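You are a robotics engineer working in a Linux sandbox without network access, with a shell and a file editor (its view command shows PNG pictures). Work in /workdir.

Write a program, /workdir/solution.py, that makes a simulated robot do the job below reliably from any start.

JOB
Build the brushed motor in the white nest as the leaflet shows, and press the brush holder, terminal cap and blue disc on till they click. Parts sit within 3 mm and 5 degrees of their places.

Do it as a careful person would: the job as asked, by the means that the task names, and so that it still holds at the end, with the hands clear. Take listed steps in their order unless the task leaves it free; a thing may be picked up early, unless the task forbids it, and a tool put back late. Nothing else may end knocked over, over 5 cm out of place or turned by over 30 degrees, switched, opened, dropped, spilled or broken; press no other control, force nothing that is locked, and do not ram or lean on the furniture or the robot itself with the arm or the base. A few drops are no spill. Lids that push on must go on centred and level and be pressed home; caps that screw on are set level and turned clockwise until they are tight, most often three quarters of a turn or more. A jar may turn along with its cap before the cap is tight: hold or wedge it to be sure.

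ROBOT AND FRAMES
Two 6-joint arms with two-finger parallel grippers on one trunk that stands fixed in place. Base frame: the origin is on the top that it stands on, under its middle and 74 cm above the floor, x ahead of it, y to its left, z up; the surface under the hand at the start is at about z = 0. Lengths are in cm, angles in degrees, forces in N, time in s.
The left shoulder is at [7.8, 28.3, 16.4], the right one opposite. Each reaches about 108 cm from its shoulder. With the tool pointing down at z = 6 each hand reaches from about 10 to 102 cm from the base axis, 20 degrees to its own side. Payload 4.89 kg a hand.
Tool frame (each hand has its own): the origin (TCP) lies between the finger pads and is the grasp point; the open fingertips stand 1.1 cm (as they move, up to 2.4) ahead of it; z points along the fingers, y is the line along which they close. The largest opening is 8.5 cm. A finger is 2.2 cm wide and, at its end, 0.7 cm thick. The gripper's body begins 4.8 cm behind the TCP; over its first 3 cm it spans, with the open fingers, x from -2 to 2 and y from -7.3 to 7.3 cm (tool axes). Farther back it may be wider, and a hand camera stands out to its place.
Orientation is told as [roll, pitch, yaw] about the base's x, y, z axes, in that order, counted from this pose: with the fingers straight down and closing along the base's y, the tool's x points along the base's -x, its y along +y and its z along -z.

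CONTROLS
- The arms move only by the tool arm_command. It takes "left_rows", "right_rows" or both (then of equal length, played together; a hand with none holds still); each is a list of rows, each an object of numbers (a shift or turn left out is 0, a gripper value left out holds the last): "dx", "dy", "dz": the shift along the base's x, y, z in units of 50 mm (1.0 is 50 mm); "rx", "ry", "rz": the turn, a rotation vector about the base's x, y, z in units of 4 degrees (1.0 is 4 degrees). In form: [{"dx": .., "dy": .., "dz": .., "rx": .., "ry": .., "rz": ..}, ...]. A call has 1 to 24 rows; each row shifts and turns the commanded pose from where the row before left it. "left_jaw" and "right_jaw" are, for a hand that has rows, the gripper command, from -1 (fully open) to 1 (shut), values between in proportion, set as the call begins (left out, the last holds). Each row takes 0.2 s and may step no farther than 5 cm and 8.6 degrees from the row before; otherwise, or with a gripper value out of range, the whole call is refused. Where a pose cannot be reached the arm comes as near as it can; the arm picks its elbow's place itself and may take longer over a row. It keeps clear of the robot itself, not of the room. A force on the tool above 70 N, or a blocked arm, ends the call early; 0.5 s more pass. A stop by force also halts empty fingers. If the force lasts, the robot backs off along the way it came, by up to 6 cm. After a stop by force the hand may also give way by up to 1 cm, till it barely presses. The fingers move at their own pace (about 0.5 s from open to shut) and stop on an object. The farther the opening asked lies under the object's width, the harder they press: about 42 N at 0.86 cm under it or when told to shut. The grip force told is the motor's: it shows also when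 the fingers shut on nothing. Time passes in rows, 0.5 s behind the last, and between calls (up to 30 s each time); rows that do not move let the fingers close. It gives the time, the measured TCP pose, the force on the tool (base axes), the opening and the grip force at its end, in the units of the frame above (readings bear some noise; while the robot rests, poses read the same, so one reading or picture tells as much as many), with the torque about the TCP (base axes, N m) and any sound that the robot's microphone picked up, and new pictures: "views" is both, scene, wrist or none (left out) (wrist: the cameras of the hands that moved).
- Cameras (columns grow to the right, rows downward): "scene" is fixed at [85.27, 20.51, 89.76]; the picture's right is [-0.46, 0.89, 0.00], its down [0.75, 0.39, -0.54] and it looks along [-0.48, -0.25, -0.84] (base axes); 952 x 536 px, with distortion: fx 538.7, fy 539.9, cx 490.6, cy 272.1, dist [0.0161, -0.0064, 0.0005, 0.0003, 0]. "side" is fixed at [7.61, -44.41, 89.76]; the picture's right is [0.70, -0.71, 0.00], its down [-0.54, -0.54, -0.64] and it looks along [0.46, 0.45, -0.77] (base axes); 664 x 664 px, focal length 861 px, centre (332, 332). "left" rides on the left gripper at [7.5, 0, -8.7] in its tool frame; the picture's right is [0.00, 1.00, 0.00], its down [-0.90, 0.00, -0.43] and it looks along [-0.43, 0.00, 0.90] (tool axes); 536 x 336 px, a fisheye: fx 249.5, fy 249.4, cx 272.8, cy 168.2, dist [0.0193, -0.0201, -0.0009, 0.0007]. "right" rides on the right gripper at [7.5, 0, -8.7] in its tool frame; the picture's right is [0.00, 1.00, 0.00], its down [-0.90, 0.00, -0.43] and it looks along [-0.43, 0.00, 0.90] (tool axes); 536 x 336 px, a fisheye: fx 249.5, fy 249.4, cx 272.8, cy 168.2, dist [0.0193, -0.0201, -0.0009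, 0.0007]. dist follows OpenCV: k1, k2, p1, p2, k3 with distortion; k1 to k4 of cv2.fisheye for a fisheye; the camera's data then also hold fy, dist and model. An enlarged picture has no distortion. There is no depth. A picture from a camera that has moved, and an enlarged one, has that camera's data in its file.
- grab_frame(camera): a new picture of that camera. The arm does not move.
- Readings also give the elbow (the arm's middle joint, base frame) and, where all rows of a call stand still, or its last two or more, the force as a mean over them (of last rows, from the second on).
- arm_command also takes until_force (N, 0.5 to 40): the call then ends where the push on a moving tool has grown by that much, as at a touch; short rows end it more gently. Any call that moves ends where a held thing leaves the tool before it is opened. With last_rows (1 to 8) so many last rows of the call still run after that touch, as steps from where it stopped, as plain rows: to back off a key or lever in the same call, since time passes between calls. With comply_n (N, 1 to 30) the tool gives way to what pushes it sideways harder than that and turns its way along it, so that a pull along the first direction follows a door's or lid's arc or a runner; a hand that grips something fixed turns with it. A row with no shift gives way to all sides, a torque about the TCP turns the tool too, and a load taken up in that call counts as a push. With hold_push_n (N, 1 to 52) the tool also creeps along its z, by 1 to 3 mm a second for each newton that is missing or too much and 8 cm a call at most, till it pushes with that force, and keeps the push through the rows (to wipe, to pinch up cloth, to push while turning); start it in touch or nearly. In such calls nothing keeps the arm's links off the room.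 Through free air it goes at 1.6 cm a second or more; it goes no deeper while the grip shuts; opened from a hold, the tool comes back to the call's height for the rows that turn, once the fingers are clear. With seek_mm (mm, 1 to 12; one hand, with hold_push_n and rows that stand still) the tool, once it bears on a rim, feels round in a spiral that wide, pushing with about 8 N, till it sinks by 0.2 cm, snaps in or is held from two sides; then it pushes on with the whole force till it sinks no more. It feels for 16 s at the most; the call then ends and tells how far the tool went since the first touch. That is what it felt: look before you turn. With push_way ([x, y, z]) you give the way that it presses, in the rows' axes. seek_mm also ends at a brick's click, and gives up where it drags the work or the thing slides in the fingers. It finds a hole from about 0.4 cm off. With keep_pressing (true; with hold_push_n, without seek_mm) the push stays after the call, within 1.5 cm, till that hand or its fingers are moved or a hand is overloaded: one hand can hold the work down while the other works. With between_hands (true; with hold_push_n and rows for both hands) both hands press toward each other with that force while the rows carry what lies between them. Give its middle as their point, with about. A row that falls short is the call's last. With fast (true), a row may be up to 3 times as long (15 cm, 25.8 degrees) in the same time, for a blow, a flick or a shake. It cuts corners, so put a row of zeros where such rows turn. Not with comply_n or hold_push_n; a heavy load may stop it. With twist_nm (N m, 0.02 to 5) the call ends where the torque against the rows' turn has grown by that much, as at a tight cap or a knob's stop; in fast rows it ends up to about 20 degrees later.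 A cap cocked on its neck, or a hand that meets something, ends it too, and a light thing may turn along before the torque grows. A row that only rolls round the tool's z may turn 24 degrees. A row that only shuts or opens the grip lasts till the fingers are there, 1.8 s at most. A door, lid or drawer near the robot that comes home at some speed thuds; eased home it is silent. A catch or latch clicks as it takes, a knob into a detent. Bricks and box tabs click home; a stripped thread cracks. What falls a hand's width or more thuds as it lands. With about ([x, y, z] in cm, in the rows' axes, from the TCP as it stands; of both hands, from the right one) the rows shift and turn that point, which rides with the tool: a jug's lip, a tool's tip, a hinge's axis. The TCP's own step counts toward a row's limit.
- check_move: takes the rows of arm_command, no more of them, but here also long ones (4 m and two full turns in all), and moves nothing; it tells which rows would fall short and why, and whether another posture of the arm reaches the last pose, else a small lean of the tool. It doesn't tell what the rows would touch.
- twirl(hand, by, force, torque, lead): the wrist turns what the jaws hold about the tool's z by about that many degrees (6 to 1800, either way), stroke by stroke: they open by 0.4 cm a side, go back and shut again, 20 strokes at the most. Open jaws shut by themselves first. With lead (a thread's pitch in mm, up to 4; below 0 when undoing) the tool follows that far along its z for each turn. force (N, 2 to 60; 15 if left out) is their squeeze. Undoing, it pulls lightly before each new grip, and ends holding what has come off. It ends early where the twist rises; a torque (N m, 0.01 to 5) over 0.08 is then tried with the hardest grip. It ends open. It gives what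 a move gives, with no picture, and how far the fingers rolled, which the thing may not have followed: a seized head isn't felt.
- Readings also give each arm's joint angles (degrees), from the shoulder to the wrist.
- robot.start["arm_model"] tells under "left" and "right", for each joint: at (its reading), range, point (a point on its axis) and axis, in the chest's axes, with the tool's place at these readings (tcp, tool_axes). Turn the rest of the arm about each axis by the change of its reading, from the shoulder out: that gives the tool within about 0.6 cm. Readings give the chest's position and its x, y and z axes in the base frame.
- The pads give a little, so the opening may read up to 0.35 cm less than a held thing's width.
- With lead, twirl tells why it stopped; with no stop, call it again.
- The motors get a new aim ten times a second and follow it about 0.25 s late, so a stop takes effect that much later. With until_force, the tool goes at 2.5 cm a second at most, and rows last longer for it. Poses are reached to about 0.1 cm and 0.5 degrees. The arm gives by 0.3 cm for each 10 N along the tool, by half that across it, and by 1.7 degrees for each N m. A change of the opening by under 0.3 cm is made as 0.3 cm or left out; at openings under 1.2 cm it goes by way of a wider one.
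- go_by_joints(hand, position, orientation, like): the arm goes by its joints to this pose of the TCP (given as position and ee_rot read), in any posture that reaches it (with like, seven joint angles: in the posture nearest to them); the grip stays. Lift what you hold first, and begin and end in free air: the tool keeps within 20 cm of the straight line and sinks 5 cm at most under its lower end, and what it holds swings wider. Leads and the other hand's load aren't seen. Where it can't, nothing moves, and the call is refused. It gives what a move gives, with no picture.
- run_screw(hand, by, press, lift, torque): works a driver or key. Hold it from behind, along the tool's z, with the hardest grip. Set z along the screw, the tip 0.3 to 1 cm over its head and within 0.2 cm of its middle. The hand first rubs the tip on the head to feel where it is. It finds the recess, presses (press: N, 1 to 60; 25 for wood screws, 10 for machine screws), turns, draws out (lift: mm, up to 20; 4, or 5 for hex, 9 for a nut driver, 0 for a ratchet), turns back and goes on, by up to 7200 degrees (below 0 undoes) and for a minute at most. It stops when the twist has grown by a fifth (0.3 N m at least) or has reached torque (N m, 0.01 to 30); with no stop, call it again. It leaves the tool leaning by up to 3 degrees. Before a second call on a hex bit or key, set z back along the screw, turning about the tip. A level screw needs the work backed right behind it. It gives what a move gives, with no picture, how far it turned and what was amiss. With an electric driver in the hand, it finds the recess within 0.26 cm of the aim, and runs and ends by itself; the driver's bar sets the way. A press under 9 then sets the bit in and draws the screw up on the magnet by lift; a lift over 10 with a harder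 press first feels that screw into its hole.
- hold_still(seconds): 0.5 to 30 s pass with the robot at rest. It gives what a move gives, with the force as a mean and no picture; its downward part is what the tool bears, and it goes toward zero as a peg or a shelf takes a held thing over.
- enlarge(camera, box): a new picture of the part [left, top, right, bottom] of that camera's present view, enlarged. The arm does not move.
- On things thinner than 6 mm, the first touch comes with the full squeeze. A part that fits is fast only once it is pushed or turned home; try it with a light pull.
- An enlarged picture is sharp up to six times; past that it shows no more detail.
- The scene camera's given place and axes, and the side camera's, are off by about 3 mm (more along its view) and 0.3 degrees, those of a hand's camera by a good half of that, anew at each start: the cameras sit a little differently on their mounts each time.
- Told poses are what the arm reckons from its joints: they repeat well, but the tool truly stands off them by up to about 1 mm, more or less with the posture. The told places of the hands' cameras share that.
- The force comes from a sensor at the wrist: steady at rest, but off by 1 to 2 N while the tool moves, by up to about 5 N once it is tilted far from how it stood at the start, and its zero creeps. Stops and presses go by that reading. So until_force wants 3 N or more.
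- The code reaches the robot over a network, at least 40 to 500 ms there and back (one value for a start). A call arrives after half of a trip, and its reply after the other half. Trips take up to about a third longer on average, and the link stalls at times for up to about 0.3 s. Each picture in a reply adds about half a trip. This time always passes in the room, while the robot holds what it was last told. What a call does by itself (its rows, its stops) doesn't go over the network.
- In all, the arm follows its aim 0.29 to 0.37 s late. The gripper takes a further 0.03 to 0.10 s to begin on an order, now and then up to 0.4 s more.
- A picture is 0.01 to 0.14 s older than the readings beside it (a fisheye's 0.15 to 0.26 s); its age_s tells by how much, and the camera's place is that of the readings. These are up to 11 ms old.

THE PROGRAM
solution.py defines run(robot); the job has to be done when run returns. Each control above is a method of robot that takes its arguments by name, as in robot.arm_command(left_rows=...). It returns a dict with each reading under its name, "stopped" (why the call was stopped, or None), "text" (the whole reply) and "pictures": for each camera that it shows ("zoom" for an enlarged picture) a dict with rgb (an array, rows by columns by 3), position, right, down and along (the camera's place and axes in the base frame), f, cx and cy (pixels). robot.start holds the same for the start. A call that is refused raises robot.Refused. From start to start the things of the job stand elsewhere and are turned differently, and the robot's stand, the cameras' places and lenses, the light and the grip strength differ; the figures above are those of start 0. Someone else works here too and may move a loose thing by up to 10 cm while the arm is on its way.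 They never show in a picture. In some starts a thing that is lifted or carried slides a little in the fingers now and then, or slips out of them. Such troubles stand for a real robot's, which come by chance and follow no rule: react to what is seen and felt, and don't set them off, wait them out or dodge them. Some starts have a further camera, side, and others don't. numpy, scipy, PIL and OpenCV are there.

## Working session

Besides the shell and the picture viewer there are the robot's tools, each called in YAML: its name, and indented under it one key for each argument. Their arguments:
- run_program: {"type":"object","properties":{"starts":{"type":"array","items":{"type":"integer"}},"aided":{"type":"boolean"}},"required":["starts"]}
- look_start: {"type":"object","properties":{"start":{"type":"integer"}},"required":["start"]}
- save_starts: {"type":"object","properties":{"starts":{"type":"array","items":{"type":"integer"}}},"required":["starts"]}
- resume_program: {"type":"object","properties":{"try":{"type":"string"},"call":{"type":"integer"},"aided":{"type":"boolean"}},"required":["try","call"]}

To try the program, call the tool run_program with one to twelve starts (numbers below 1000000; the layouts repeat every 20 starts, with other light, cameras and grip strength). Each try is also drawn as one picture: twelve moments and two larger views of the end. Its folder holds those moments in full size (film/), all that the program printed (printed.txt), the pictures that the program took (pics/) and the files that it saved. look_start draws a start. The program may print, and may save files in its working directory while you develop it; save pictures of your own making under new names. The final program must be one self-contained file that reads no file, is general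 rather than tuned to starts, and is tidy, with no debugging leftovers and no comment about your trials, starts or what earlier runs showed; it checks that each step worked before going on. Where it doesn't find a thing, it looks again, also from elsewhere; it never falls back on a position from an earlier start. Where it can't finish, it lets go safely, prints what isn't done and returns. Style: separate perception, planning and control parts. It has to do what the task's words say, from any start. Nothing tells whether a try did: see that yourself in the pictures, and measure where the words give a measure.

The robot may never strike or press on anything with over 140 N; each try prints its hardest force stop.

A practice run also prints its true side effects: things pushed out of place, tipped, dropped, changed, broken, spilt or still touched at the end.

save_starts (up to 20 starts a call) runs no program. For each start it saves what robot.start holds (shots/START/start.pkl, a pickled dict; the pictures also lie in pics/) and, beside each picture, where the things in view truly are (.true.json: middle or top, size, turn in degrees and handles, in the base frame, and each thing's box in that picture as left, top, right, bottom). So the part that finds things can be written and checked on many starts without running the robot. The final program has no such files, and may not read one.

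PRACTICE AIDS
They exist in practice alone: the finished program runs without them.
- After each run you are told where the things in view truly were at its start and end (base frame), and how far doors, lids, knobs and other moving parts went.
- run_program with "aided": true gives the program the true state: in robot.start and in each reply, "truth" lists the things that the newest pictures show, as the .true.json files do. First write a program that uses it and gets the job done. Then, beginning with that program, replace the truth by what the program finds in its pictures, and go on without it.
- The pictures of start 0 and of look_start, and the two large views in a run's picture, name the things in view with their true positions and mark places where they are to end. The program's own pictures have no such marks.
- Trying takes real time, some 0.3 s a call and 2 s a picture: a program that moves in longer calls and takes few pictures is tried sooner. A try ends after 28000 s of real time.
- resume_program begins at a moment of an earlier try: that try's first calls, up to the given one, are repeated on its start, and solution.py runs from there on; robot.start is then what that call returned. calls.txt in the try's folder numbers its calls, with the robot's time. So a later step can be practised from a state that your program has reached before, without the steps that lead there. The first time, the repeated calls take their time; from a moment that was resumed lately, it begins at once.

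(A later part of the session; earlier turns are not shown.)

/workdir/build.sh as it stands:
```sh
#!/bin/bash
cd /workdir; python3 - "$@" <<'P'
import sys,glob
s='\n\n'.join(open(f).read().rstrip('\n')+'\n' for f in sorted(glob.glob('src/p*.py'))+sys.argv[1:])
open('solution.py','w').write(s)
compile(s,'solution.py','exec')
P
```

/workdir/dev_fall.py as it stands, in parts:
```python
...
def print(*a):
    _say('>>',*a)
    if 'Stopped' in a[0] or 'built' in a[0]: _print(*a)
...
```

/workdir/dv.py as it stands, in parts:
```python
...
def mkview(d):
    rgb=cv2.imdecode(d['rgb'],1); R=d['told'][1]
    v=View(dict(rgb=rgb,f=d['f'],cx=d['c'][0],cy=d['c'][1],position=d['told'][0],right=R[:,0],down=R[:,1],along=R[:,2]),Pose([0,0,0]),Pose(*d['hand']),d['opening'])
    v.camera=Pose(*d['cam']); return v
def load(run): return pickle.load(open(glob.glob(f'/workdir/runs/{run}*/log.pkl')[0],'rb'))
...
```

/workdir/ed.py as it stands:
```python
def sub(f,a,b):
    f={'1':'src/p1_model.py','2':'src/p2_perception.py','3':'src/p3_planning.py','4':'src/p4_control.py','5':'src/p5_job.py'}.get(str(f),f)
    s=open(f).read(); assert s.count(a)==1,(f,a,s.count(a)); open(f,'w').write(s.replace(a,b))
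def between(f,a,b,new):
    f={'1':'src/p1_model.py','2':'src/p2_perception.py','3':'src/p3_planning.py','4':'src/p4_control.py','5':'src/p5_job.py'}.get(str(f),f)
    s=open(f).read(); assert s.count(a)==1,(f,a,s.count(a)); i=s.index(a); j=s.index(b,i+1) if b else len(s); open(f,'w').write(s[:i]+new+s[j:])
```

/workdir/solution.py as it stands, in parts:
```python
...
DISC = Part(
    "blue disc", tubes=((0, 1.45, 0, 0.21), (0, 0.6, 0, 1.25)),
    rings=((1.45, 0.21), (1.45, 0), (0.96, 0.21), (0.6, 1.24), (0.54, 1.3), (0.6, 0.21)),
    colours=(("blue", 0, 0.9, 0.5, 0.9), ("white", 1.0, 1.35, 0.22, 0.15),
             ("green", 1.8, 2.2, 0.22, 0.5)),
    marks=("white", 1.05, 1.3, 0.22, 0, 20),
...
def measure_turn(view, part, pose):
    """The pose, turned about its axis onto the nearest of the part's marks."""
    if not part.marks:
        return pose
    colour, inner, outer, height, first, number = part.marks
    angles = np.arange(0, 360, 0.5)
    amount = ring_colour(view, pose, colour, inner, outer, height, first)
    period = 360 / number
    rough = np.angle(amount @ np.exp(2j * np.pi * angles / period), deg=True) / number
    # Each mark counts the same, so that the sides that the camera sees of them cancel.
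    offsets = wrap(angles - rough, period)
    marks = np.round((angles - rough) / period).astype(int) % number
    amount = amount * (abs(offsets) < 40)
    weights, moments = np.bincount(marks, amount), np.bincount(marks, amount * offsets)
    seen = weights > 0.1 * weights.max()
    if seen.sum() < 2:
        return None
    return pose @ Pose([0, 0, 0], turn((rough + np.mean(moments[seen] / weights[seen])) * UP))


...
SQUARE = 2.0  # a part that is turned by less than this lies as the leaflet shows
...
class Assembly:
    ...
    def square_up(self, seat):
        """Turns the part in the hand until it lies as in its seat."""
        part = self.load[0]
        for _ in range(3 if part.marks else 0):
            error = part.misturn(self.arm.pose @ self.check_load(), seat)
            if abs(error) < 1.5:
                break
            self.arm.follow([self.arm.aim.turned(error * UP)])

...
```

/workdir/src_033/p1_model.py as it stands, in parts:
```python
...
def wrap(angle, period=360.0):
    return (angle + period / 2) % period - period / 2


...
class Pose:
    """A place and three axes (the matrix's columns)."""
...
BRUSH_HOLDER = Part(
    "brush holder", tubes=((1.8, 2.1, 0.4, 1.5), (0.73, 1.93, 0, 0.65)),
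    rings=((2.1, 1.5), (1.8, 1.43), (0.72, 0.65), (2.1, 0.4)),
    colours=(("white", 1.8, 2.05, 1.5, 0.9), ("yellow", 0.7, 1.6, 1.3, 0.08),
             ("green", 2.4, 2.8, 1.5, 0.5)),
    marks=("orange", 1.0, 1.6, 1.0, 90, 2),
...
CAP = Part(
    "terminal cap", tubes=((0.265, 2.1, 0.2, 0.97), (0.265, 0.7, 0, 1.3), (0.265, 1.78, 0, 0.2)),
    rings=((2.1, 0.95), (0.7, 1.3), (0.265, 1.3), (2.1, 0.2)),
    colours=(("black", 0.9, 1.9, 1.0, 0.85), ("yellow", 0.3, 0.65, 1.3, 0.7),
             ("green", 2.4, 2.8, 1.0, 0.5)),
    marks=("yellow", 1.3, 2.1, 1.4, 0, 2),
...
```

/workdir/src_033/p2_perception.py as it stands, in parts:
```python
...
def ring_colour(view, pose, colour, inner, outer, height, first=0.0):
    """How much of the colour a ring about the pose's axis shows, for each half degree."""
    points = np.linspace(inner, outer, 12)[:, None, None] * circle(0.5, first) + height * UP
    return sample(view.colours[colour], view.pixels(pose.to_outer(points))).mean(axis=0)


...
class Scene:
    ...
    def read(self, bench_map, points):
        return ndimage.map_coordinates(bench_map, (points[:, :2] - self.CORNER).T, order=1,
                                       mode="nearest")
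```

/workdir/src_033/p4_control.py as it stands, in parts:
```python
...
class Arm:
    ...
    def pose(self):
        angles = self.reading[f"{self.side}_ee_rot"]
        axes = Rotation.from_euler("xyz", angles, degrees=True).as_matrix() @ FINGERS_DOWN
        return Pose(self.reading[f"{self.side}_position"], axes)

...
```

View /workdir/pics/m.png

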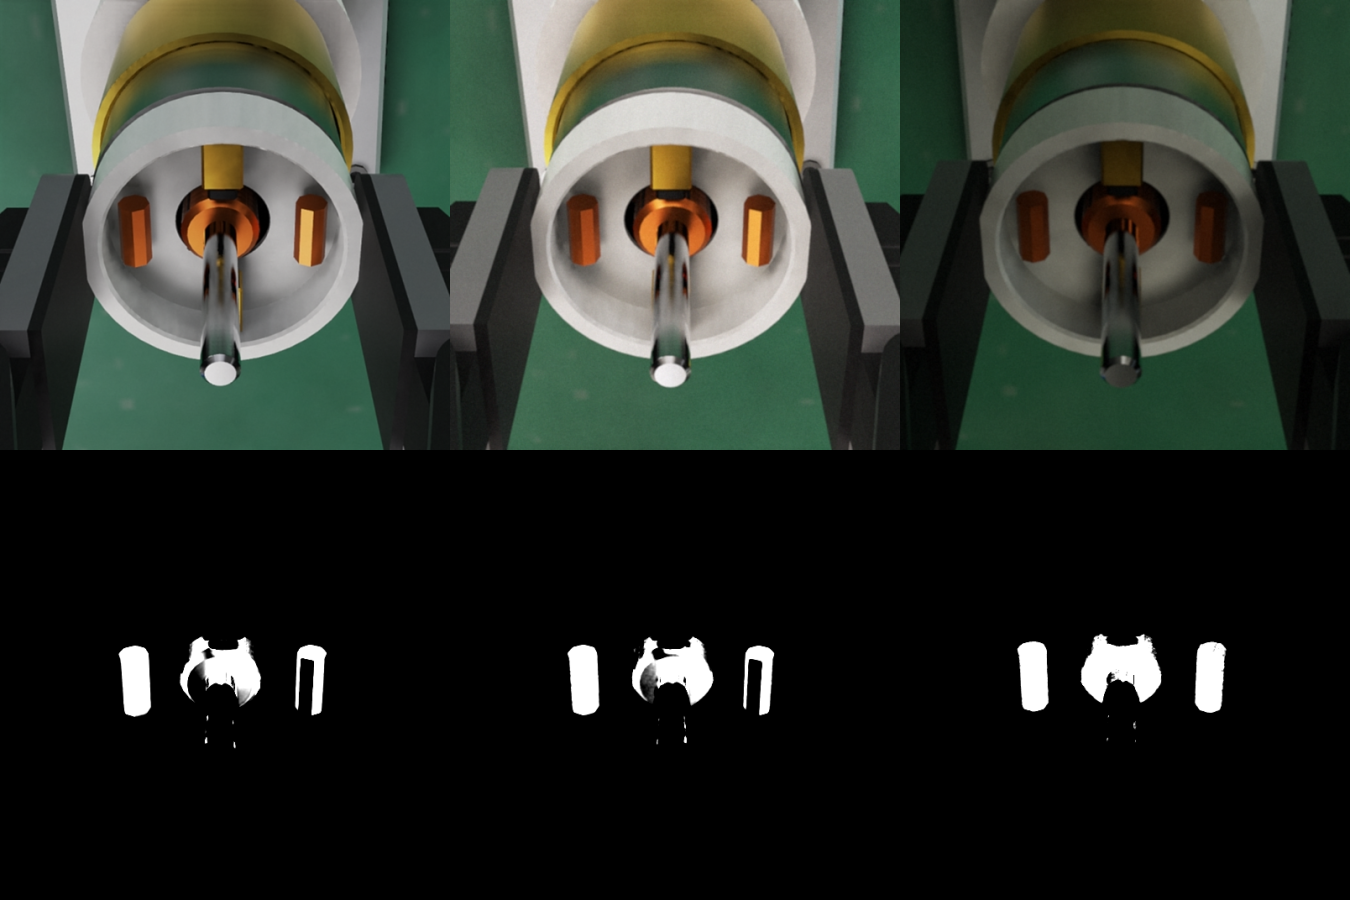

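```bash
cd /workdir; cat > t22.py <<'E'
from dv import *
import os
def truth(n):
    T={}
    for f in glob.glob(f'shots/{n%20}/pics/*true.json'):
        for t in json.load(open(f))['things']: T[t['name']]=t
    return T
if not os.path.exists('turns.pkl'):
    C=[]
    for d in sorted(glob.glob('runs/0[23][0-9]_start*/log.pkl')):
        if d[5:8] not in ('017','024','030','034','037','031'): continue
        n=int(d.split('start')[1].split('/')[0]); T=truth(n)
        try: L=pickle.load(open(d,'rb'))
        except Exception: continue
        for name,key in (('brush holder','brush holder'),('terminal cap','terminal cap')):
            if key not in T: continue
            for e in L:
                if e.get('part')==name and e['kind'] in('measure_standing','measure_held') and e['support']>.5:
                    v=mkview(e['view']); p=Pose(*e['pose']); p=v.hand@p if e['kind']=='measure_held' else p
                    if np.linalg.norm(p.p[:2]-T[key]['centre'][:2])<.25 and p.p[2]<.3: C.append((d[5:].split('/')[0],name,e['kind'],e['view'],(p.p,p.R),T[key]['yaw']))
                    if e['kind']=='measure_held': break
    pickle.dump(C,open('turns.pkl','wb'))
C=pickle.load(open('turns.pkl','rb')); print(len(C))
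def mt(view,part,pose,fine=None,cap=None):
    colour, inner, outer, height, first, number = part.marks
    angles = np.arange(0, 360, 0.5)
    amount = ring_colour(view, pose, colour, inner, outer, height, first)
    period = 360 / number
    rough = np.angle(amount @ np.exp(2j * np.pi * angles / period), deg=True) / number
    if fine: amount = ring_colour(view, pose, fine, inner, outer, height, first)
    if cap: amount=np.minimum(amount,cap)
    offsets = wrap(angles - rough, period)
    marks = np.round((angles - rough) / period).astype(int) % number
    amount = amount * (abs(offsets) < 40)
    weights, moments = np.bincount(marks, amount), np.bincount(marks, amount * offsets)
    seen = weights > 0.1 * weights.max()
    if seen.sum() < 2: return np.nan
    return pose.yaw+rough + np.mean(moments[seen] / weights[seen])
V=[(c,mkview(c[3])) for c in C if c[1]=='brush holder']
for opt in ({},dict(fine='copper'),dict(fine='brass'),dict(cap=.15),dict(cap=.3),dict(fine='copper',cap=.3)):
    for kind in('measure_standing','measure_held'):
        E=np.array([wrap(mt(v,BRUSH_HOLDER,Pose(*c[4]),**opt)-c[5],180) for c,v in V if c[2]==kind])
        print(opt,kind[8:],len(E),'nan',np.isnan(E).sum(),'rms %.2f'%np.sqrt(np.nanmean(E**2)),'worst',np.sort(abs(E[~np.isnan(E)]))[-5:].round(1))
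E
python3 t22.py
```

```text
268
{} standing 89 nan 0 rms 0.58 worst [1.3 1.3 1.4 1.5 1.8]
{} held 43 nan 0 rms 0.93 worst [1.6 1.7 1.7 1.9 2.6]
{'fine': 'copper'} standing 89 nan 0 rms 0.39 worst [0.6 0.6 0.6 0.8 1.6]
{'fine': 'copper'} held 43 nan 0 rms 0.59 worst [0.9 0.9 1.1 1.3 2.1]
{'fine': 'brass'} standing 89 nan 0 rms 0.38 worst [0.6 0.6 0.7 0.7 1.5]
{'fine': 'brass'} held 43 nan 0 rms 0.58 worst [0.7 0.8 0.8 1.1 2.3]
{'cap': 0.15} standing 89 nan 0 rms 0.42 worst [0.8 0.9 0.9 1.  1.2]
{'cap': 0.15} held 43 nan 0 rms 0.62 worst [1.2 1.3 1.3 1.4 1.5]
{'cap': 0.3} standing 89 nan 0 rms 0.40 worst [0.7 0.8 0.9 1.1 1.1]
{'cap': 0.3} held 43 nan 0 rms 0.61 worst [1.1 1.2 1.2 1.2 1.7]
{'fine': 'copper', 'cap': 0.3} standing 89 nan 0 rms 0.41 worst [0.8 0.9 1.  1.  1.2]
{'fine': 'copper', 'cap': 0.3} held 43 nan 0 rms 0.61 worst [1.2 1.2 1.2 1.3 1.4]
```

```bash
cd /workdir; python3 - <<'E'
s=open('t22.py').read()
s=s.replace("amount=np.minimum(amount,cap)","amount=np.minimum(amount,cap*amount.max())")
s=s[:s.index("V=[(c")]+'''
for part in (BRUSH_HOLDER,CAP):
  V=[(c,mkview(c[3])) for c in C if c[1]==part.name]
  for opt in ({},dict(cap=.25),dict(cap=.33),dict(cap=.5)):
    for kind in('measure_standing','measure_held'):
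        E=np.array([wrap(mt(v,part,Pose(*c[4]),**opt)-c[5],180) for c,v in V if c[2]==kind])
        print(part.name[:5],opt,kind[8:],len(E),'nan',np.isnan(E).sum(),'rms %.2f'%np.sqrt(np.nanmean(E**2)),'worst',np.sort(abs(E[~np.isnan(E)]))[-5:].round(1))
for run in ('037_start214','037_start225','037_start228','037_start209'):
    for e in [e for e in load(run) if e.get('part')=='brush holder'][-2:]:
        v=mkview(e['view']); p=Pose(*e['pose']); p=v.hand@p if e['kind']=='measure_held' else p
        print(run,e['kind'],[round(wrap(mt(v,BRUSH_HOLDER,p,**o)-90,180),1) for o in ({},dict(cap=.25),dict(cap=.33),dict(cap=.5),dict(fine='copper'))])
'''
open('t23.py','w').write(s)
E
python3 t23.py; grep -A1 "on_motor brush" runs/037_start209/log.txt | cut -c1-100
```

```text
268
brush {} standing 89 nan 0 rms 0.58 worst [1.3 1.3 1.4 1.5 1.8]
brush {} held 43 nan 0 rms 0.93 worst [1.6 1.7 1.7 1.9 2.6]
brush {'cap': 0.25} standing 89 nan 0 rms 0.42 worst [0.8 0.8 0.9 0.9 1.2]
brush {'cap': 0.25} held 43 nan 0 rms 0.61 worst [1.1 1.2 1.3 1.4 1.5]
brush {'cap': 0.33} standing 89 nan 0 rms 0.41 worst [0.8 0.8 0.8 1.  1.1]
brush {'cap': 0.33} held 43 nan 0 rms 0.61 worst [1.1 1.2 1.2 1.3 1.5]
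brush {'cap': 0.5} standing 89 nan 0 rms 0.40 worst [0.7 0.7 1.  1.  1.2]
brush {'cap': 0.5} held 43 nan 0 rms 0.61 worst [1.  1.1 1.1 1.2 1.9]
termi {} standing 93 nan 0 rms 0.35 worst [0.7 0.7 0.7 0.8 0.8]
termi {} held 43 nan 0 rms 0.50 worst [0.9 0.9 1.  1.1 1.2]
termi {'cap': 0.25} standing 93 nan 0 rms 0.45 worst [0.9 1.  1.2 1.3 1.6]
termi {'cap': 0.25} held 43 nan 0 rms 0.61 worst [1.1 1.1 1.2 1.2 1.2]
termi {'cap': 0.33} standing 93 nan 0 rms 0.42 worst [0.8 0.9 1.  1.1 1.4]
termi {'cap': 0.33} held 43 nan 0 rms 0.56 worst [1.  1.1 1.1 1.1 1.1]
termi {'cap': 0.5} standing 93 nan 0 rms 0.37 worst [0.7 0.7 0.8 0.9 1.2]
termi {'cap': 0.5} held 43 nan 0 rms 0.50 worst [0.8 0.8 0.9 0.9 1. ]
037_start214 measure_held [np.float64(-0.1), np.float64(-1.4), np.float64(-1.4), np.float64(-1.1), np.float64(-0.7)]
037_start214 measure_on_motor [np.float64(-0.7), np.float64(-1.4), np.float64(-1.4), np.float64(-1.2), np.float64(-0.9)]
037_start225 measure_held [np.float64(-0.3), np.float64(-1.6), np.float64(-1.6), np.float64(-1.3), np.float64(-1.8)]
037_start225 measure_on_motor [np.float64(-0.9), np.float64(-1.7), np.float64(-1.7), np.float64(-1.5), np.float64(-1.9)]
037_start228 measure_held [np.float64(0.1), np.float64(0.1), np.float64(0.1), np.float64(0.1), np.float64(0.1)]
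037_start228 measure_on_motor [np.float64(0.0), np.float64(0.1), np.float64(0.1), np.float64(0.1), np.float64(0.1)]
037_start209 measure_held [np.float64(-0.2), np.float64(-1.5), np.float64(-1.5), np.float64(-1.3), np.float64(-1.8)]
037_start209 measure_on_motor [np.float64(-0.7), np.float64(-1.7), np.float64(-1.6), np.float64(-1.5), np.float64(-2.0)]
#33 on_motor brush holder [36.96 -4.92 8.79] d [-0.01 0.01 -0.01] rot [0.0 0.0 0.0] sup 0.92  turn 8
   truth or can=[150.0] holder=[-92.0] al cap=[-49.0]
```

```bash
cd /workdir; python3 - <<'E'
from ed import *
sub(2,'''    # Each mark counts the same, so that''','''    amount = np.minimum(amount, 0.4 * amount.max())  # a glint blanks out part of a mark
    # Each mark counts the same, so that''')
sub(5,"if abs(error) < 1.5:","if abs(error) < SQUARE / 2:")
E
cat > t24.py <<'E'
from dv import *
C=pickle.load(open('turns.pkl','rb'))
for part in (BRUSH_HOLDER,CAP):
    E=np.array([wrap(measure_turn(mkview(c[3]),part,Pose(*c[4])).yaw-c[5],180) for c in C if c[1]==part.name])
    print(part.name,len(E),np.sqrt((E**2).mean()).round(2),abs(E).max().round(1))
for run in ('037_start214','037_start225','037_start228','037_start209'):
    o=[]
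    for e in [e for e in load(run) if e.get('part')=='blue disc']:
        v=mkview(e['view']); p=Pose(*e['pose']); p=v.hand@p if e['kind']=='measure_held' else p
        o.append(float(round(wrap(measure_turn(v,DISC,p).yaw,18),1)))
    print(run,o)
E
python3 t24.py; awk 'length>100' src/*.py; ./build.sh; cp solution.py clean_038.py; diff clean_036.py clean_038.py
```

```text
brush holder 132 0.47 1.6
terminal cap 136 0.44 1.3
037_start214 [7.4, 7.4, 7.7, -1.0, -0.6, -0.6]
037_start225 [0.6, 0.6, 0.6, -0.2, -0.2, -1.9]
037_start228 [-6.8, -6.8, -6.8, 0.1, 0.1, 0.1]
037_start209 [2.9, 2.9, 3.6, -0.2, 0.0, 0.5]
613a614
>     amount = np.minimum(amount, 0.4 * amount.max())  # a glint blanks out part of a mark
1642c1643
<             if abs(error) < 1.5:
---
>             if abs(error) < SQUARE / 2:
```

run_program:
  starts: [236,237,238,239,240,241,242,243,244,245,246,247]

```text
start 236: the program ran to its end; ended at 305 s after 205 calls; force stops 0; side effects: none; picture: runs/038_start236/film.png
truly, at the start (base frame, cm): large motor can middle [33.3, -12.7, 3.0], turned -119.0 degrees; flux sleeve middle [42.1, 17.6, 1.6], turned -26.0 degrees; ferrite magnet ring middle [27.7, 14.9, 1.8], turned 43.0 degrees; large wound rotor middle [42.0, -9.0, 6.3], turned -90.0 degrees; brush holder middle [24.5, 5.1, 0.8], turned 115.0 degrees; terminal cap middle [44.1, -25.0, 0.8], turned 16.0 degrees; speed sensor disc middle [25.3, -14.8, 0.7], turned -25.0 degrees; leaflet middle [61.1, 9.3, 13.3], turned -89.0 degrees; parts bin middle [70.5, -43.0, 3.0], turned -87.0 degrees
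truly, at the end (base frame, cm): large motor can middle [37.0, 5.0, 6.2], turned -104.0 degrees; flux sleeve middle [37.0, 5.0, 6.0], turned -26.0 degrees; ferrite magnet ring middle [37.0, 5.0, 6.0], turned 33.0 degrees; large wound rotor middle [37.0, 4.9, 7.2], turned -75.0 degrees; brush holder middle [37.0, 5.0, 9.6], turned 90.0 degrees; terminal cap middle [37.0, 5.0, 10.9], turned 90.0 degrees; speed sensor disc middle [37.0, 4.9, 12.6], turned -18.0 degrees; leaflet middle [61.1, 9.3, 13.3], turned -89.0 degrees
The terminal cap needs another attempt: stopped in row 10 (right hand): the held thing left the tool; the commanded pose is now the measured one.
The motor is built.

start 237: the program ran to its end; ended at 270 s after 187 calls; force stops 0; side effects: none; picture: runs/038_start237/film.png
truly, at the start (base frame, cm): large motor can middle [24.0, 3.5, 3.0], turned 176.0 degrees; flux sleeve middle [20.7, 33.0, 1.6], turned -97.0 degrees; ferrite magnet ring middle [44.6, 8.7, 1.8], turned -111.0 degrees; large wound rotor middle [37.0, -4.0, 6.3], turned -90.0 degrees; brush holder middle [35.7, -15.4, 0.8], turned 47.0 degrees; terminal cap middle [13.7, -14.6, 0.8], turned -37.0 degrees; speed sensor disc middle [24.8, 17.5, 0.7], turned 155.0 degrees; leaflet middle [60.3, 8.5, 13.3], turned -85.0 degrees; parts bin middle [65.5, -38.0, 3.0], turned -87.0 degrees; parts bin middle [65.5, 58.0, 3.0], turned -93.0 degrees
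truly, at the end (base frame, cm): large motor can middle [32.0, 9.9, 6.2], turned 177.0 degrees; flux sleeve middle [32.0, 10.0, 6.0], turned -112.0 degrees; ferrite magnet ring middle [32.0, 10.0, 6.0], turned -111.0 degrees; large wound rotor middle [32.0, 9.9, 7.2], turned -75.0 degrees; brush holder middle [32.0, 9.9, 9.6], turned 90.0 degrees; terminal cap middle [32.0, 9.9, 10.9], turned -90.0 degrees; speed sensor disc middle [32.0, 9.9, 12.6], turned 162.0 degrees; leaflet middle [60.3, 8.5, 13.3], turned -85.0 degrees
The motor is built.

start 238: the simulator could not run this start; take another

start 239: the program ran to its end; ended at 335 s after 191 calls; force stops 0; side effects: none; picture: runs/038_start239/film.png
truly, at the start (base frame, cm): large motor can middle [46.9, 3.0, 3.0], turned 161.0 degrees; flux sleeve middle [18.7, 31.7, 1.6], turned -116.0 degrees; ferrite magnet ring middle [30.0, 15.9, 1.8], turned 61.0 degrees; large wound rotor middle [42.0, -9.0, 6.3], turned -90.0 degrees; brush holder middle [41.5, -27.8, 0.8], turned 110.0 degrees; terminal cap middle [40.8, 16.9, 0.8], turned -114.0 degrees; speed sensor disc middle [22.6, -17.8, 0.7], turned -135.0 degrees; leaflet middle [63.0, -3.0, 13.3], turned -93.0 degrees; parts bin middle [70.5, -43.0, 3.0], turned -87.0 degrees
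truly, at the end (base frame, cm): large motor can middle [37.0, 5.0, 6.2], turned 161.0 degrees; flux sleeve middle [37.1, 5.0, 6.0], turned -161.0 degrees; ferrite magnet ring middle [37.1, 5.0, 6.0], turned 48.0 degrees; large wound rotor middle [37.0, 5.0, 7.2], turned -75.0 degrees; brush holder middle [37.0, 5.0, 9.6], turned -89.0 degrees; terminal cap middle [37.0, 5.0, 10.9], turned -90.0 degrees; speed sensor disc middle [37.0, 5.0, 12.6], turned -123.0 degrees; leaflet middle [63.0, -3.0, 13.3], turned -93.0 degrees
The motor is built.

start 240: the program ran to its end; ended at 267 s after 182 calls; force stops 0; side effects: none; picture: runs/038_start240/film.png
truly, at the start (base frame, cm): large motor can middle [35.1, 8.8, 3.0], turned 99.0 degrees; flux sleeve middle [32.1, 18.2, 1.6], turned -115.0 degrees; ferrite magnet ring middle [27.8, 10.4, 1.8], turned -4.0 degrees; large wound rotor middle [37.0, -14.0, 6.3], turned -90.0 degrees; brush holder middle [42.7, -0.4, 0.8], turned 31.0 degrees; terminal cap middle [24.7, -12.1, 0.8], turned 26.0 degrees; speed sensor disc middle [31.2, -11.8, 0.7], turned 100.0 degrees; parts bin middle [65.5, -48.0, 3.0], turned -87.0 degrees; leaflet middle [57.8, 7.1, 13.3], turned -88.0 degrees; parts bin middle [65.5, 48.0, 3.0], turned -93.0 degrees
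truly, at the end (base frame, cm): large motor can middle [32.0, 0.0, 6.2], turned 24.0 degrees; flux sleeve middle [32.0, 0.0, 6.0], turned -129.0 degrees; ferrite magnet ring middle [32.1, 0.0, 6.0], turned -17.0 degrees; large wound rotor middle [32.0, -0.1, 7.2], turned -76.0 degrees; brush holder middle [32.0, 0.0, 9.6], turned 90.0 degrees; terminal cap middle [32.0, 0.0, 10.9], turned 90.0 degrees; speed sensor disc middle [32.0, -0.1, 12.6], turned 125.0 degrees; leaflet middle [57.8, 7.1, 13.3], turned -88.0 degrees
The motor is built.

start 241: the program ran to its end; ended at 313 s after 202 calls; force stops 0; side effects: none; picture: runs/038_start241/film.png
truly, at the start (base frame, cm): large motor can middle [29.6, 18.9, 3.0], turned -96.0 degrees; flux sleeve middle [2.3, 19.4, 1.6], turned 63.0 degrees; ferrite magnet ring middle [19.2, 3.9, 1.8], turned -146.0 degrees; large wound rotor middle [27.0, 1.0, 6.3], turned -90.0 degrees; brush holder middle [11.0, -4.1, 0.8], turned 175.0 degrees; terminal cap middle [24.2, -7.8, 0.8], turned -169.0 degrees; speed sensor disc middle [32.5, 11.5, 0.7], turned -118.0 degrees; leaflet middle [49.9, 7.2, 13.3], turned -84.0 degrees; parts bin middle [55.5, 63.0, 3.0], turned -93.0 degrees; parts bin middle [55.5, -33.0, 3.0], turned -87.0 degrees
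truly, at the end (base frame, cm): large motor can middle [22.0, 15.0, 6.2], turned -82.0 degrees; flux sleeve middle [22.0, 15.0, 6.0], turned 48.0 degrees; ferrite magnet ring middle [22.0, 14.9, 6.0], turned -129.0 degrees; large wound rotor middle [22.0, 15.0, 7.2], turned -75.0 degrees; brush holder middle [22.0, 15.0, 9.6], turned 90.0 degrees; terminal cap middle [22.0, 15.0, 10.9], turned -90.0 degrees; speed sensor disc middle [22.0, 15.0, 12.6], turned -108.0 degrees; leaflet middle [49.9, 7.2, 13.3], turned -84.0 degrees
The can needs another attempt: it was not as it had been seen.
The motor is built.

start 242: the program ran to its end; ended at 325 s after 198 calls; force stops 0; side effects: none; picture: runs/038_start242/film.png
truly, at the start (base frame, cm): large motor can middle [20.3, 19.0, 3.0], turned 128.0 degrees; flux sleeve middle [10.7, 14.9, 1.6], turned -15.0 degrees; ferrite magnet ring middle [25.7, 31.6, 1.8], turned 60.0 degrees; large wound rotor middle [22.0, -9.0, 6.3], turned -90.0 degrees; brush holder middle [27.6, -1.9, 0.8], turned 37.0 degrees; terminal cap middle [22.6, -19.1, 0.8], turned -46.0 degrees; speed sensor disc middle [14.3, -5.1, 0.7], turned 23.0 degrees; leaflet middle [43.4, 4.2, 13.3], turned -93.0 degrees; parts bin middle [50.5, 53.0, 3.0], turned -93.0 degrees
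truly, at the end (base frame, cm): large motor can middle [17.0, 5.0, 6.2], turned 113.0 degrees; flux sleeve middle [17.0, 5.0, 6.0], turned -30.0 degrees; ferrite magnet ring middle [17.0, 5.0, 6.0], turned 61.0 degrees; large wound rotor middle [17.0, 5.0, 7.2], turned -79.0 degrees; brush holder middle [17.0, 5.0, 9.6], turned 89.0 degrees; terminal cap middle [17.0, 5.0, 10.9], turned 90.0 degrees; speed sensor disc middle [17.0, 5.0, 12.6], turned 36.0 degrees; leaflet middle [43.4, 4.2, 13.3], turned -93.0 degrees
The can needs another attempt: it was not as it had been seen.
The motor is built.

start 243: the program ran to its end; ended at 323 s after 195 calls; force stops 0; side effects: none; picture: runs/038_start243/film.png
truly, at the start (base frame, cm): large motor can middle [25.9, 20.4, 3.0], turned 95.0 degrees; flux sleeve middle [45.4, 22.1, 1.6], turned 94.0 degrees; ferrite magnet ring middle [26.5, -5.3, 1.8], turned 80.0 degrees; large wound rotor middle [42.0, -19.0, 6.3], turned -90.0 degrees; brush holder middle [47.8, -10.1, 0.8], turned -177.0 degrees; terminal cap middle [38.2, 9.2, 0.8], turned 17.0 degrees; speed sensor disc middle [35.6, -28.1, 0.7], turned 169.0 degrees; leaflet middle [65.5, -0.1, 13.3], turned -89.0 degrees; parts bin middle [70.5, -53.0, 3.0], turned -87.0 degrees; parts bin middle [70.5, 43.0, 3.0], turned -93.0 degrees
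truly, at the end (base frame, cm): large motor can middle [37.0, -5.0, 6.2], turned 65.0 degrees; flux sleeve middle [37.0, -5.0, 6.0], turned 79.0 degrees; ferrite magnet ring middle [37.0, -5.0, 6.0], turned 63.0 degrees; large wound rotor middle [37.0, -5.0, 7.2], turned -75.0 degrees; brush holder middle [37.0, -5.0, 9.6], turned -90.0 degrees; terminal cap middle [37.0, -5.0, 10.9], turned 90.0 degrees; speed sensor disc middle [37.0, -5.0, 12.6], turned -161.0 degrees; leaflet middle [65.5, -0.1, 13.3], turned -89.0 degrees
The brush holder needs another attempt: it was not as it had been seen.
The motor is built.

start 244: the program ran to its end; ended at 352 s after 267 calls; force stops 0; side effects: none; picture: runs/038_start244/film.png
truly, at the start (base frame, cm): large motor can middle [26.0, -11.2, 3.0], turned -36.0 degrees; flux sleeve middle [24.4, 6.9, 1.6], turned -175.0 degrees; ferrite magnet ring middle [25.3, 15.1, 1.8], turned 26.0 degrees; large wound rotor middle [42.0, -19.0, 6.3], turned -90.0 degrees; brush holder middle [40.0, 7.2, 0.8], turned -88.0 degrees; terminal cap middle [47.9, -9.6, 0.8], turned 118.0 degrees; speed sensor disc middle [9.4, -17.6, 0.7], turned -30.0 degrees; leaflet middle [62.5, -8.1, 13.3], turned -89.0 degrees; parts bin middle [70.5, 43.0, 3.0], turned -93.0 degrees
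truly, at the end (base frame, cm): large motor can middle [37.0, -5.0, 6.2], turned -35.0 degrees; flux sleeve middle [37.0, -5.0, 6.0], turned 155.0 degrees; ferrite magnet ring middle [37.0, -5.0, 6.0], turned -5.0 degrees; large wound rotor middle [36.9, -5.0, 7.2], turned -74.0 degrees; brush holder middle [37.0, -5.0, 9.6], turned -90.0 degrees; terminal cap middle [37.0, -5.0, 10.9], turned 90.0 degrees; speed sensor disc middle [36.9, -5.0, 12.6], turned -34.0 degrees; leaflet middle [62.5, -8.1, 13.3], turned -89.0 degrees
The can needs another attempt: it was not as it had been seen.
The motor is built.

start 245: the program ran to its end; ended at 272 s after 187 calls; force stops 0; side effects: none; picture: runs/038_start245/film.png
truly, at the start (base frame, cm): large motor can middle [25.4, 22.8, 3.0], turned 71.0 degrees; flux sleeve middle [17.5, 19.8, 1.6], turned -5.0 degrees; ferrite magnet ring middle [11.4, 6.5, 1.8], turned 48.0 degrees; large wound rotor middle [27.0, -4.0, 6.3], turned -90.0 degrees; brush holder middle [34.2, -8.8, 0.8], turned -102.0 degrees; terminal cap middle [6.4, -10.3, 0.8], turned 141.0 degrees; speed sensor disc middle [14.3, -15.6, 0.7], turned 73.0 degrees; leaflet middle [41.7, 22.3, 13.3], turned -83.0 degrees; parts bin middle [55.5, -38.0, 3.0], turned -87.0 degrees; parts bin middle [55.5, 58.0, 3.0], turned -93.0 degrees
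truly, at the end (base frame, cm): large motor can middle [22.0, 10.0, 6.2], turned 55.0 degrees; flux sleeve middle [22.0, 10.0, 6.0], turned -17.0 degrees; ferrite magnet ring middle [22.0, 10.0, 6.0], turned 21.0 degrees; large wound rotor middle [22.0, 9.9, 7.2], turned -76.0 degrees; brush holder middle [22.0, 10.0, 9.6], turned -91.0 degrees; terminal cap middle [22.0, 10.0, 10.9], turned 90.0 degrees; speed sensor disc middle [22.0, 9.9, 12.6], turned 89.0 degrees; leaflet middle [41.7, 22.3, 13.3], turned -83.0 degrees
The motor is built.

start 246: the program ran to its end; ended at 394 s after 307 calls; force stops 0; side effects: none; picture: runs/038_start246/film.png
truly, at the start (base frame, cm): large motor can middle [18.1, 11.6, 3.0], turned -130.0 degrees; flux sleeve middle [19.1, 31.3, 1.6], turned -69.0 degrees; ferrite magnet ring middle [16.6, 21.1, 1.8], turned 170.0 degrees; large wound rotor middle [32.0, -9.0, 6.3], turned -90.0 degrees; brush holder middle [20.8, -20.6, 0.8], turned -168.0 degrees; terminal cap middle [1.3, -14.4, 0.8], turned 59.0 degrees; speed sensor disc middle [18.7, -6.8, 0.7], turned -140.0 degrees; leaflet middle [48.0, 5.6, 13.3], turned -84.0 degrees; parts bin middle [60.5, 53.0, 3.0], turned -93.0 degrees; parts bin middle [60.5, -43.0, 3.0], turned -87.0 degrees
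truly, at the end (base frame, cm): large motor can middle [27.0, 5.0, 6.2], turned -144.0 degrees; flux sleeve middle [27.0, 4.9, 6.0], turned -86.0 degrees; ferrite magnet ring middle [27.0, 4.9, 6.0], turned 159.0 degrees; large wound rotor middle [27.0, 5.0, 7.2], turned -75.0 degrees; brush holder middle [27.0, 5.0, 9.6], turned 90.0 degrees; terminal cap middle [27.0, 5.0, 10.9], turned 90.0 degrees; speed sensor disc middle [27.0, 5.0, 12.6], turned -144.0 degrees; leaflet middle [48.0, 5.6, 13.3], turned -84.0 degrees
The brush holder needs another attempt: it was not as it had been seen.
The motor is built.

start 247: the program ran to its end; ended at 343 s after 259 calls; force stops 0; side effects: none; picture: runs/038_start247/film.png
truly, at the start (base frame, cm): large motor can middle [43.6, -7.8, 3.0], turned -126.0 degrees; flux sleeve middle [31.7, 10.2, 1.6], turned 94.0 degrees; ferrite magnet ring middle [35.9, 17.5, 1.8], turned 162.0 degrees; large wound rotor middle [42.0, -19.0, 6.3], turned -90.0 degrees; brush holder middle [13.5, 1.8, 0.8], turned -6.0 degrees; terminal cap middle [27.7, -34.2, 0.8], turned -85.0 degrees; speed sensor disc middle [25.4, 6.7, 0.7], turned -38.0 degrees; parts bin middle [70.5, 43.0, 3.0], turned -93.0 degrees; leaflet middle [63.2, 1.8, 13.3], turned -74.0 degrees
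truly, at the end (base frame, cm): large motor can middle [37.0, -5.0, 6.2], turned -126.0 degrees; flux sleeve middle [37.0, -5.0, 6.0], turned 79.0 degrees; ferrite magnet ring middle [37.0, -5.0, 6.0], turned 145.0 degrees; large wound rotor middle [36.9, -5.0, 7.2], turned -76.0 degrees; brush holder middle [37.0, -5.0, 9.6], turned -91.0 degrees; terminal cap middle [37.0, -5.0, 10.9], turned -90.0 degrees; speed sensor disc middle [36.9, -5.0, 12.6], turned -37.0 degrees; leaflet middle [63.2, 1.8, 13.3], turned -74.0 degrees
The motor is built.
```

```bash
cd /workdir; cmp solution.py clean_038.py && echo same
```

```text
same
```

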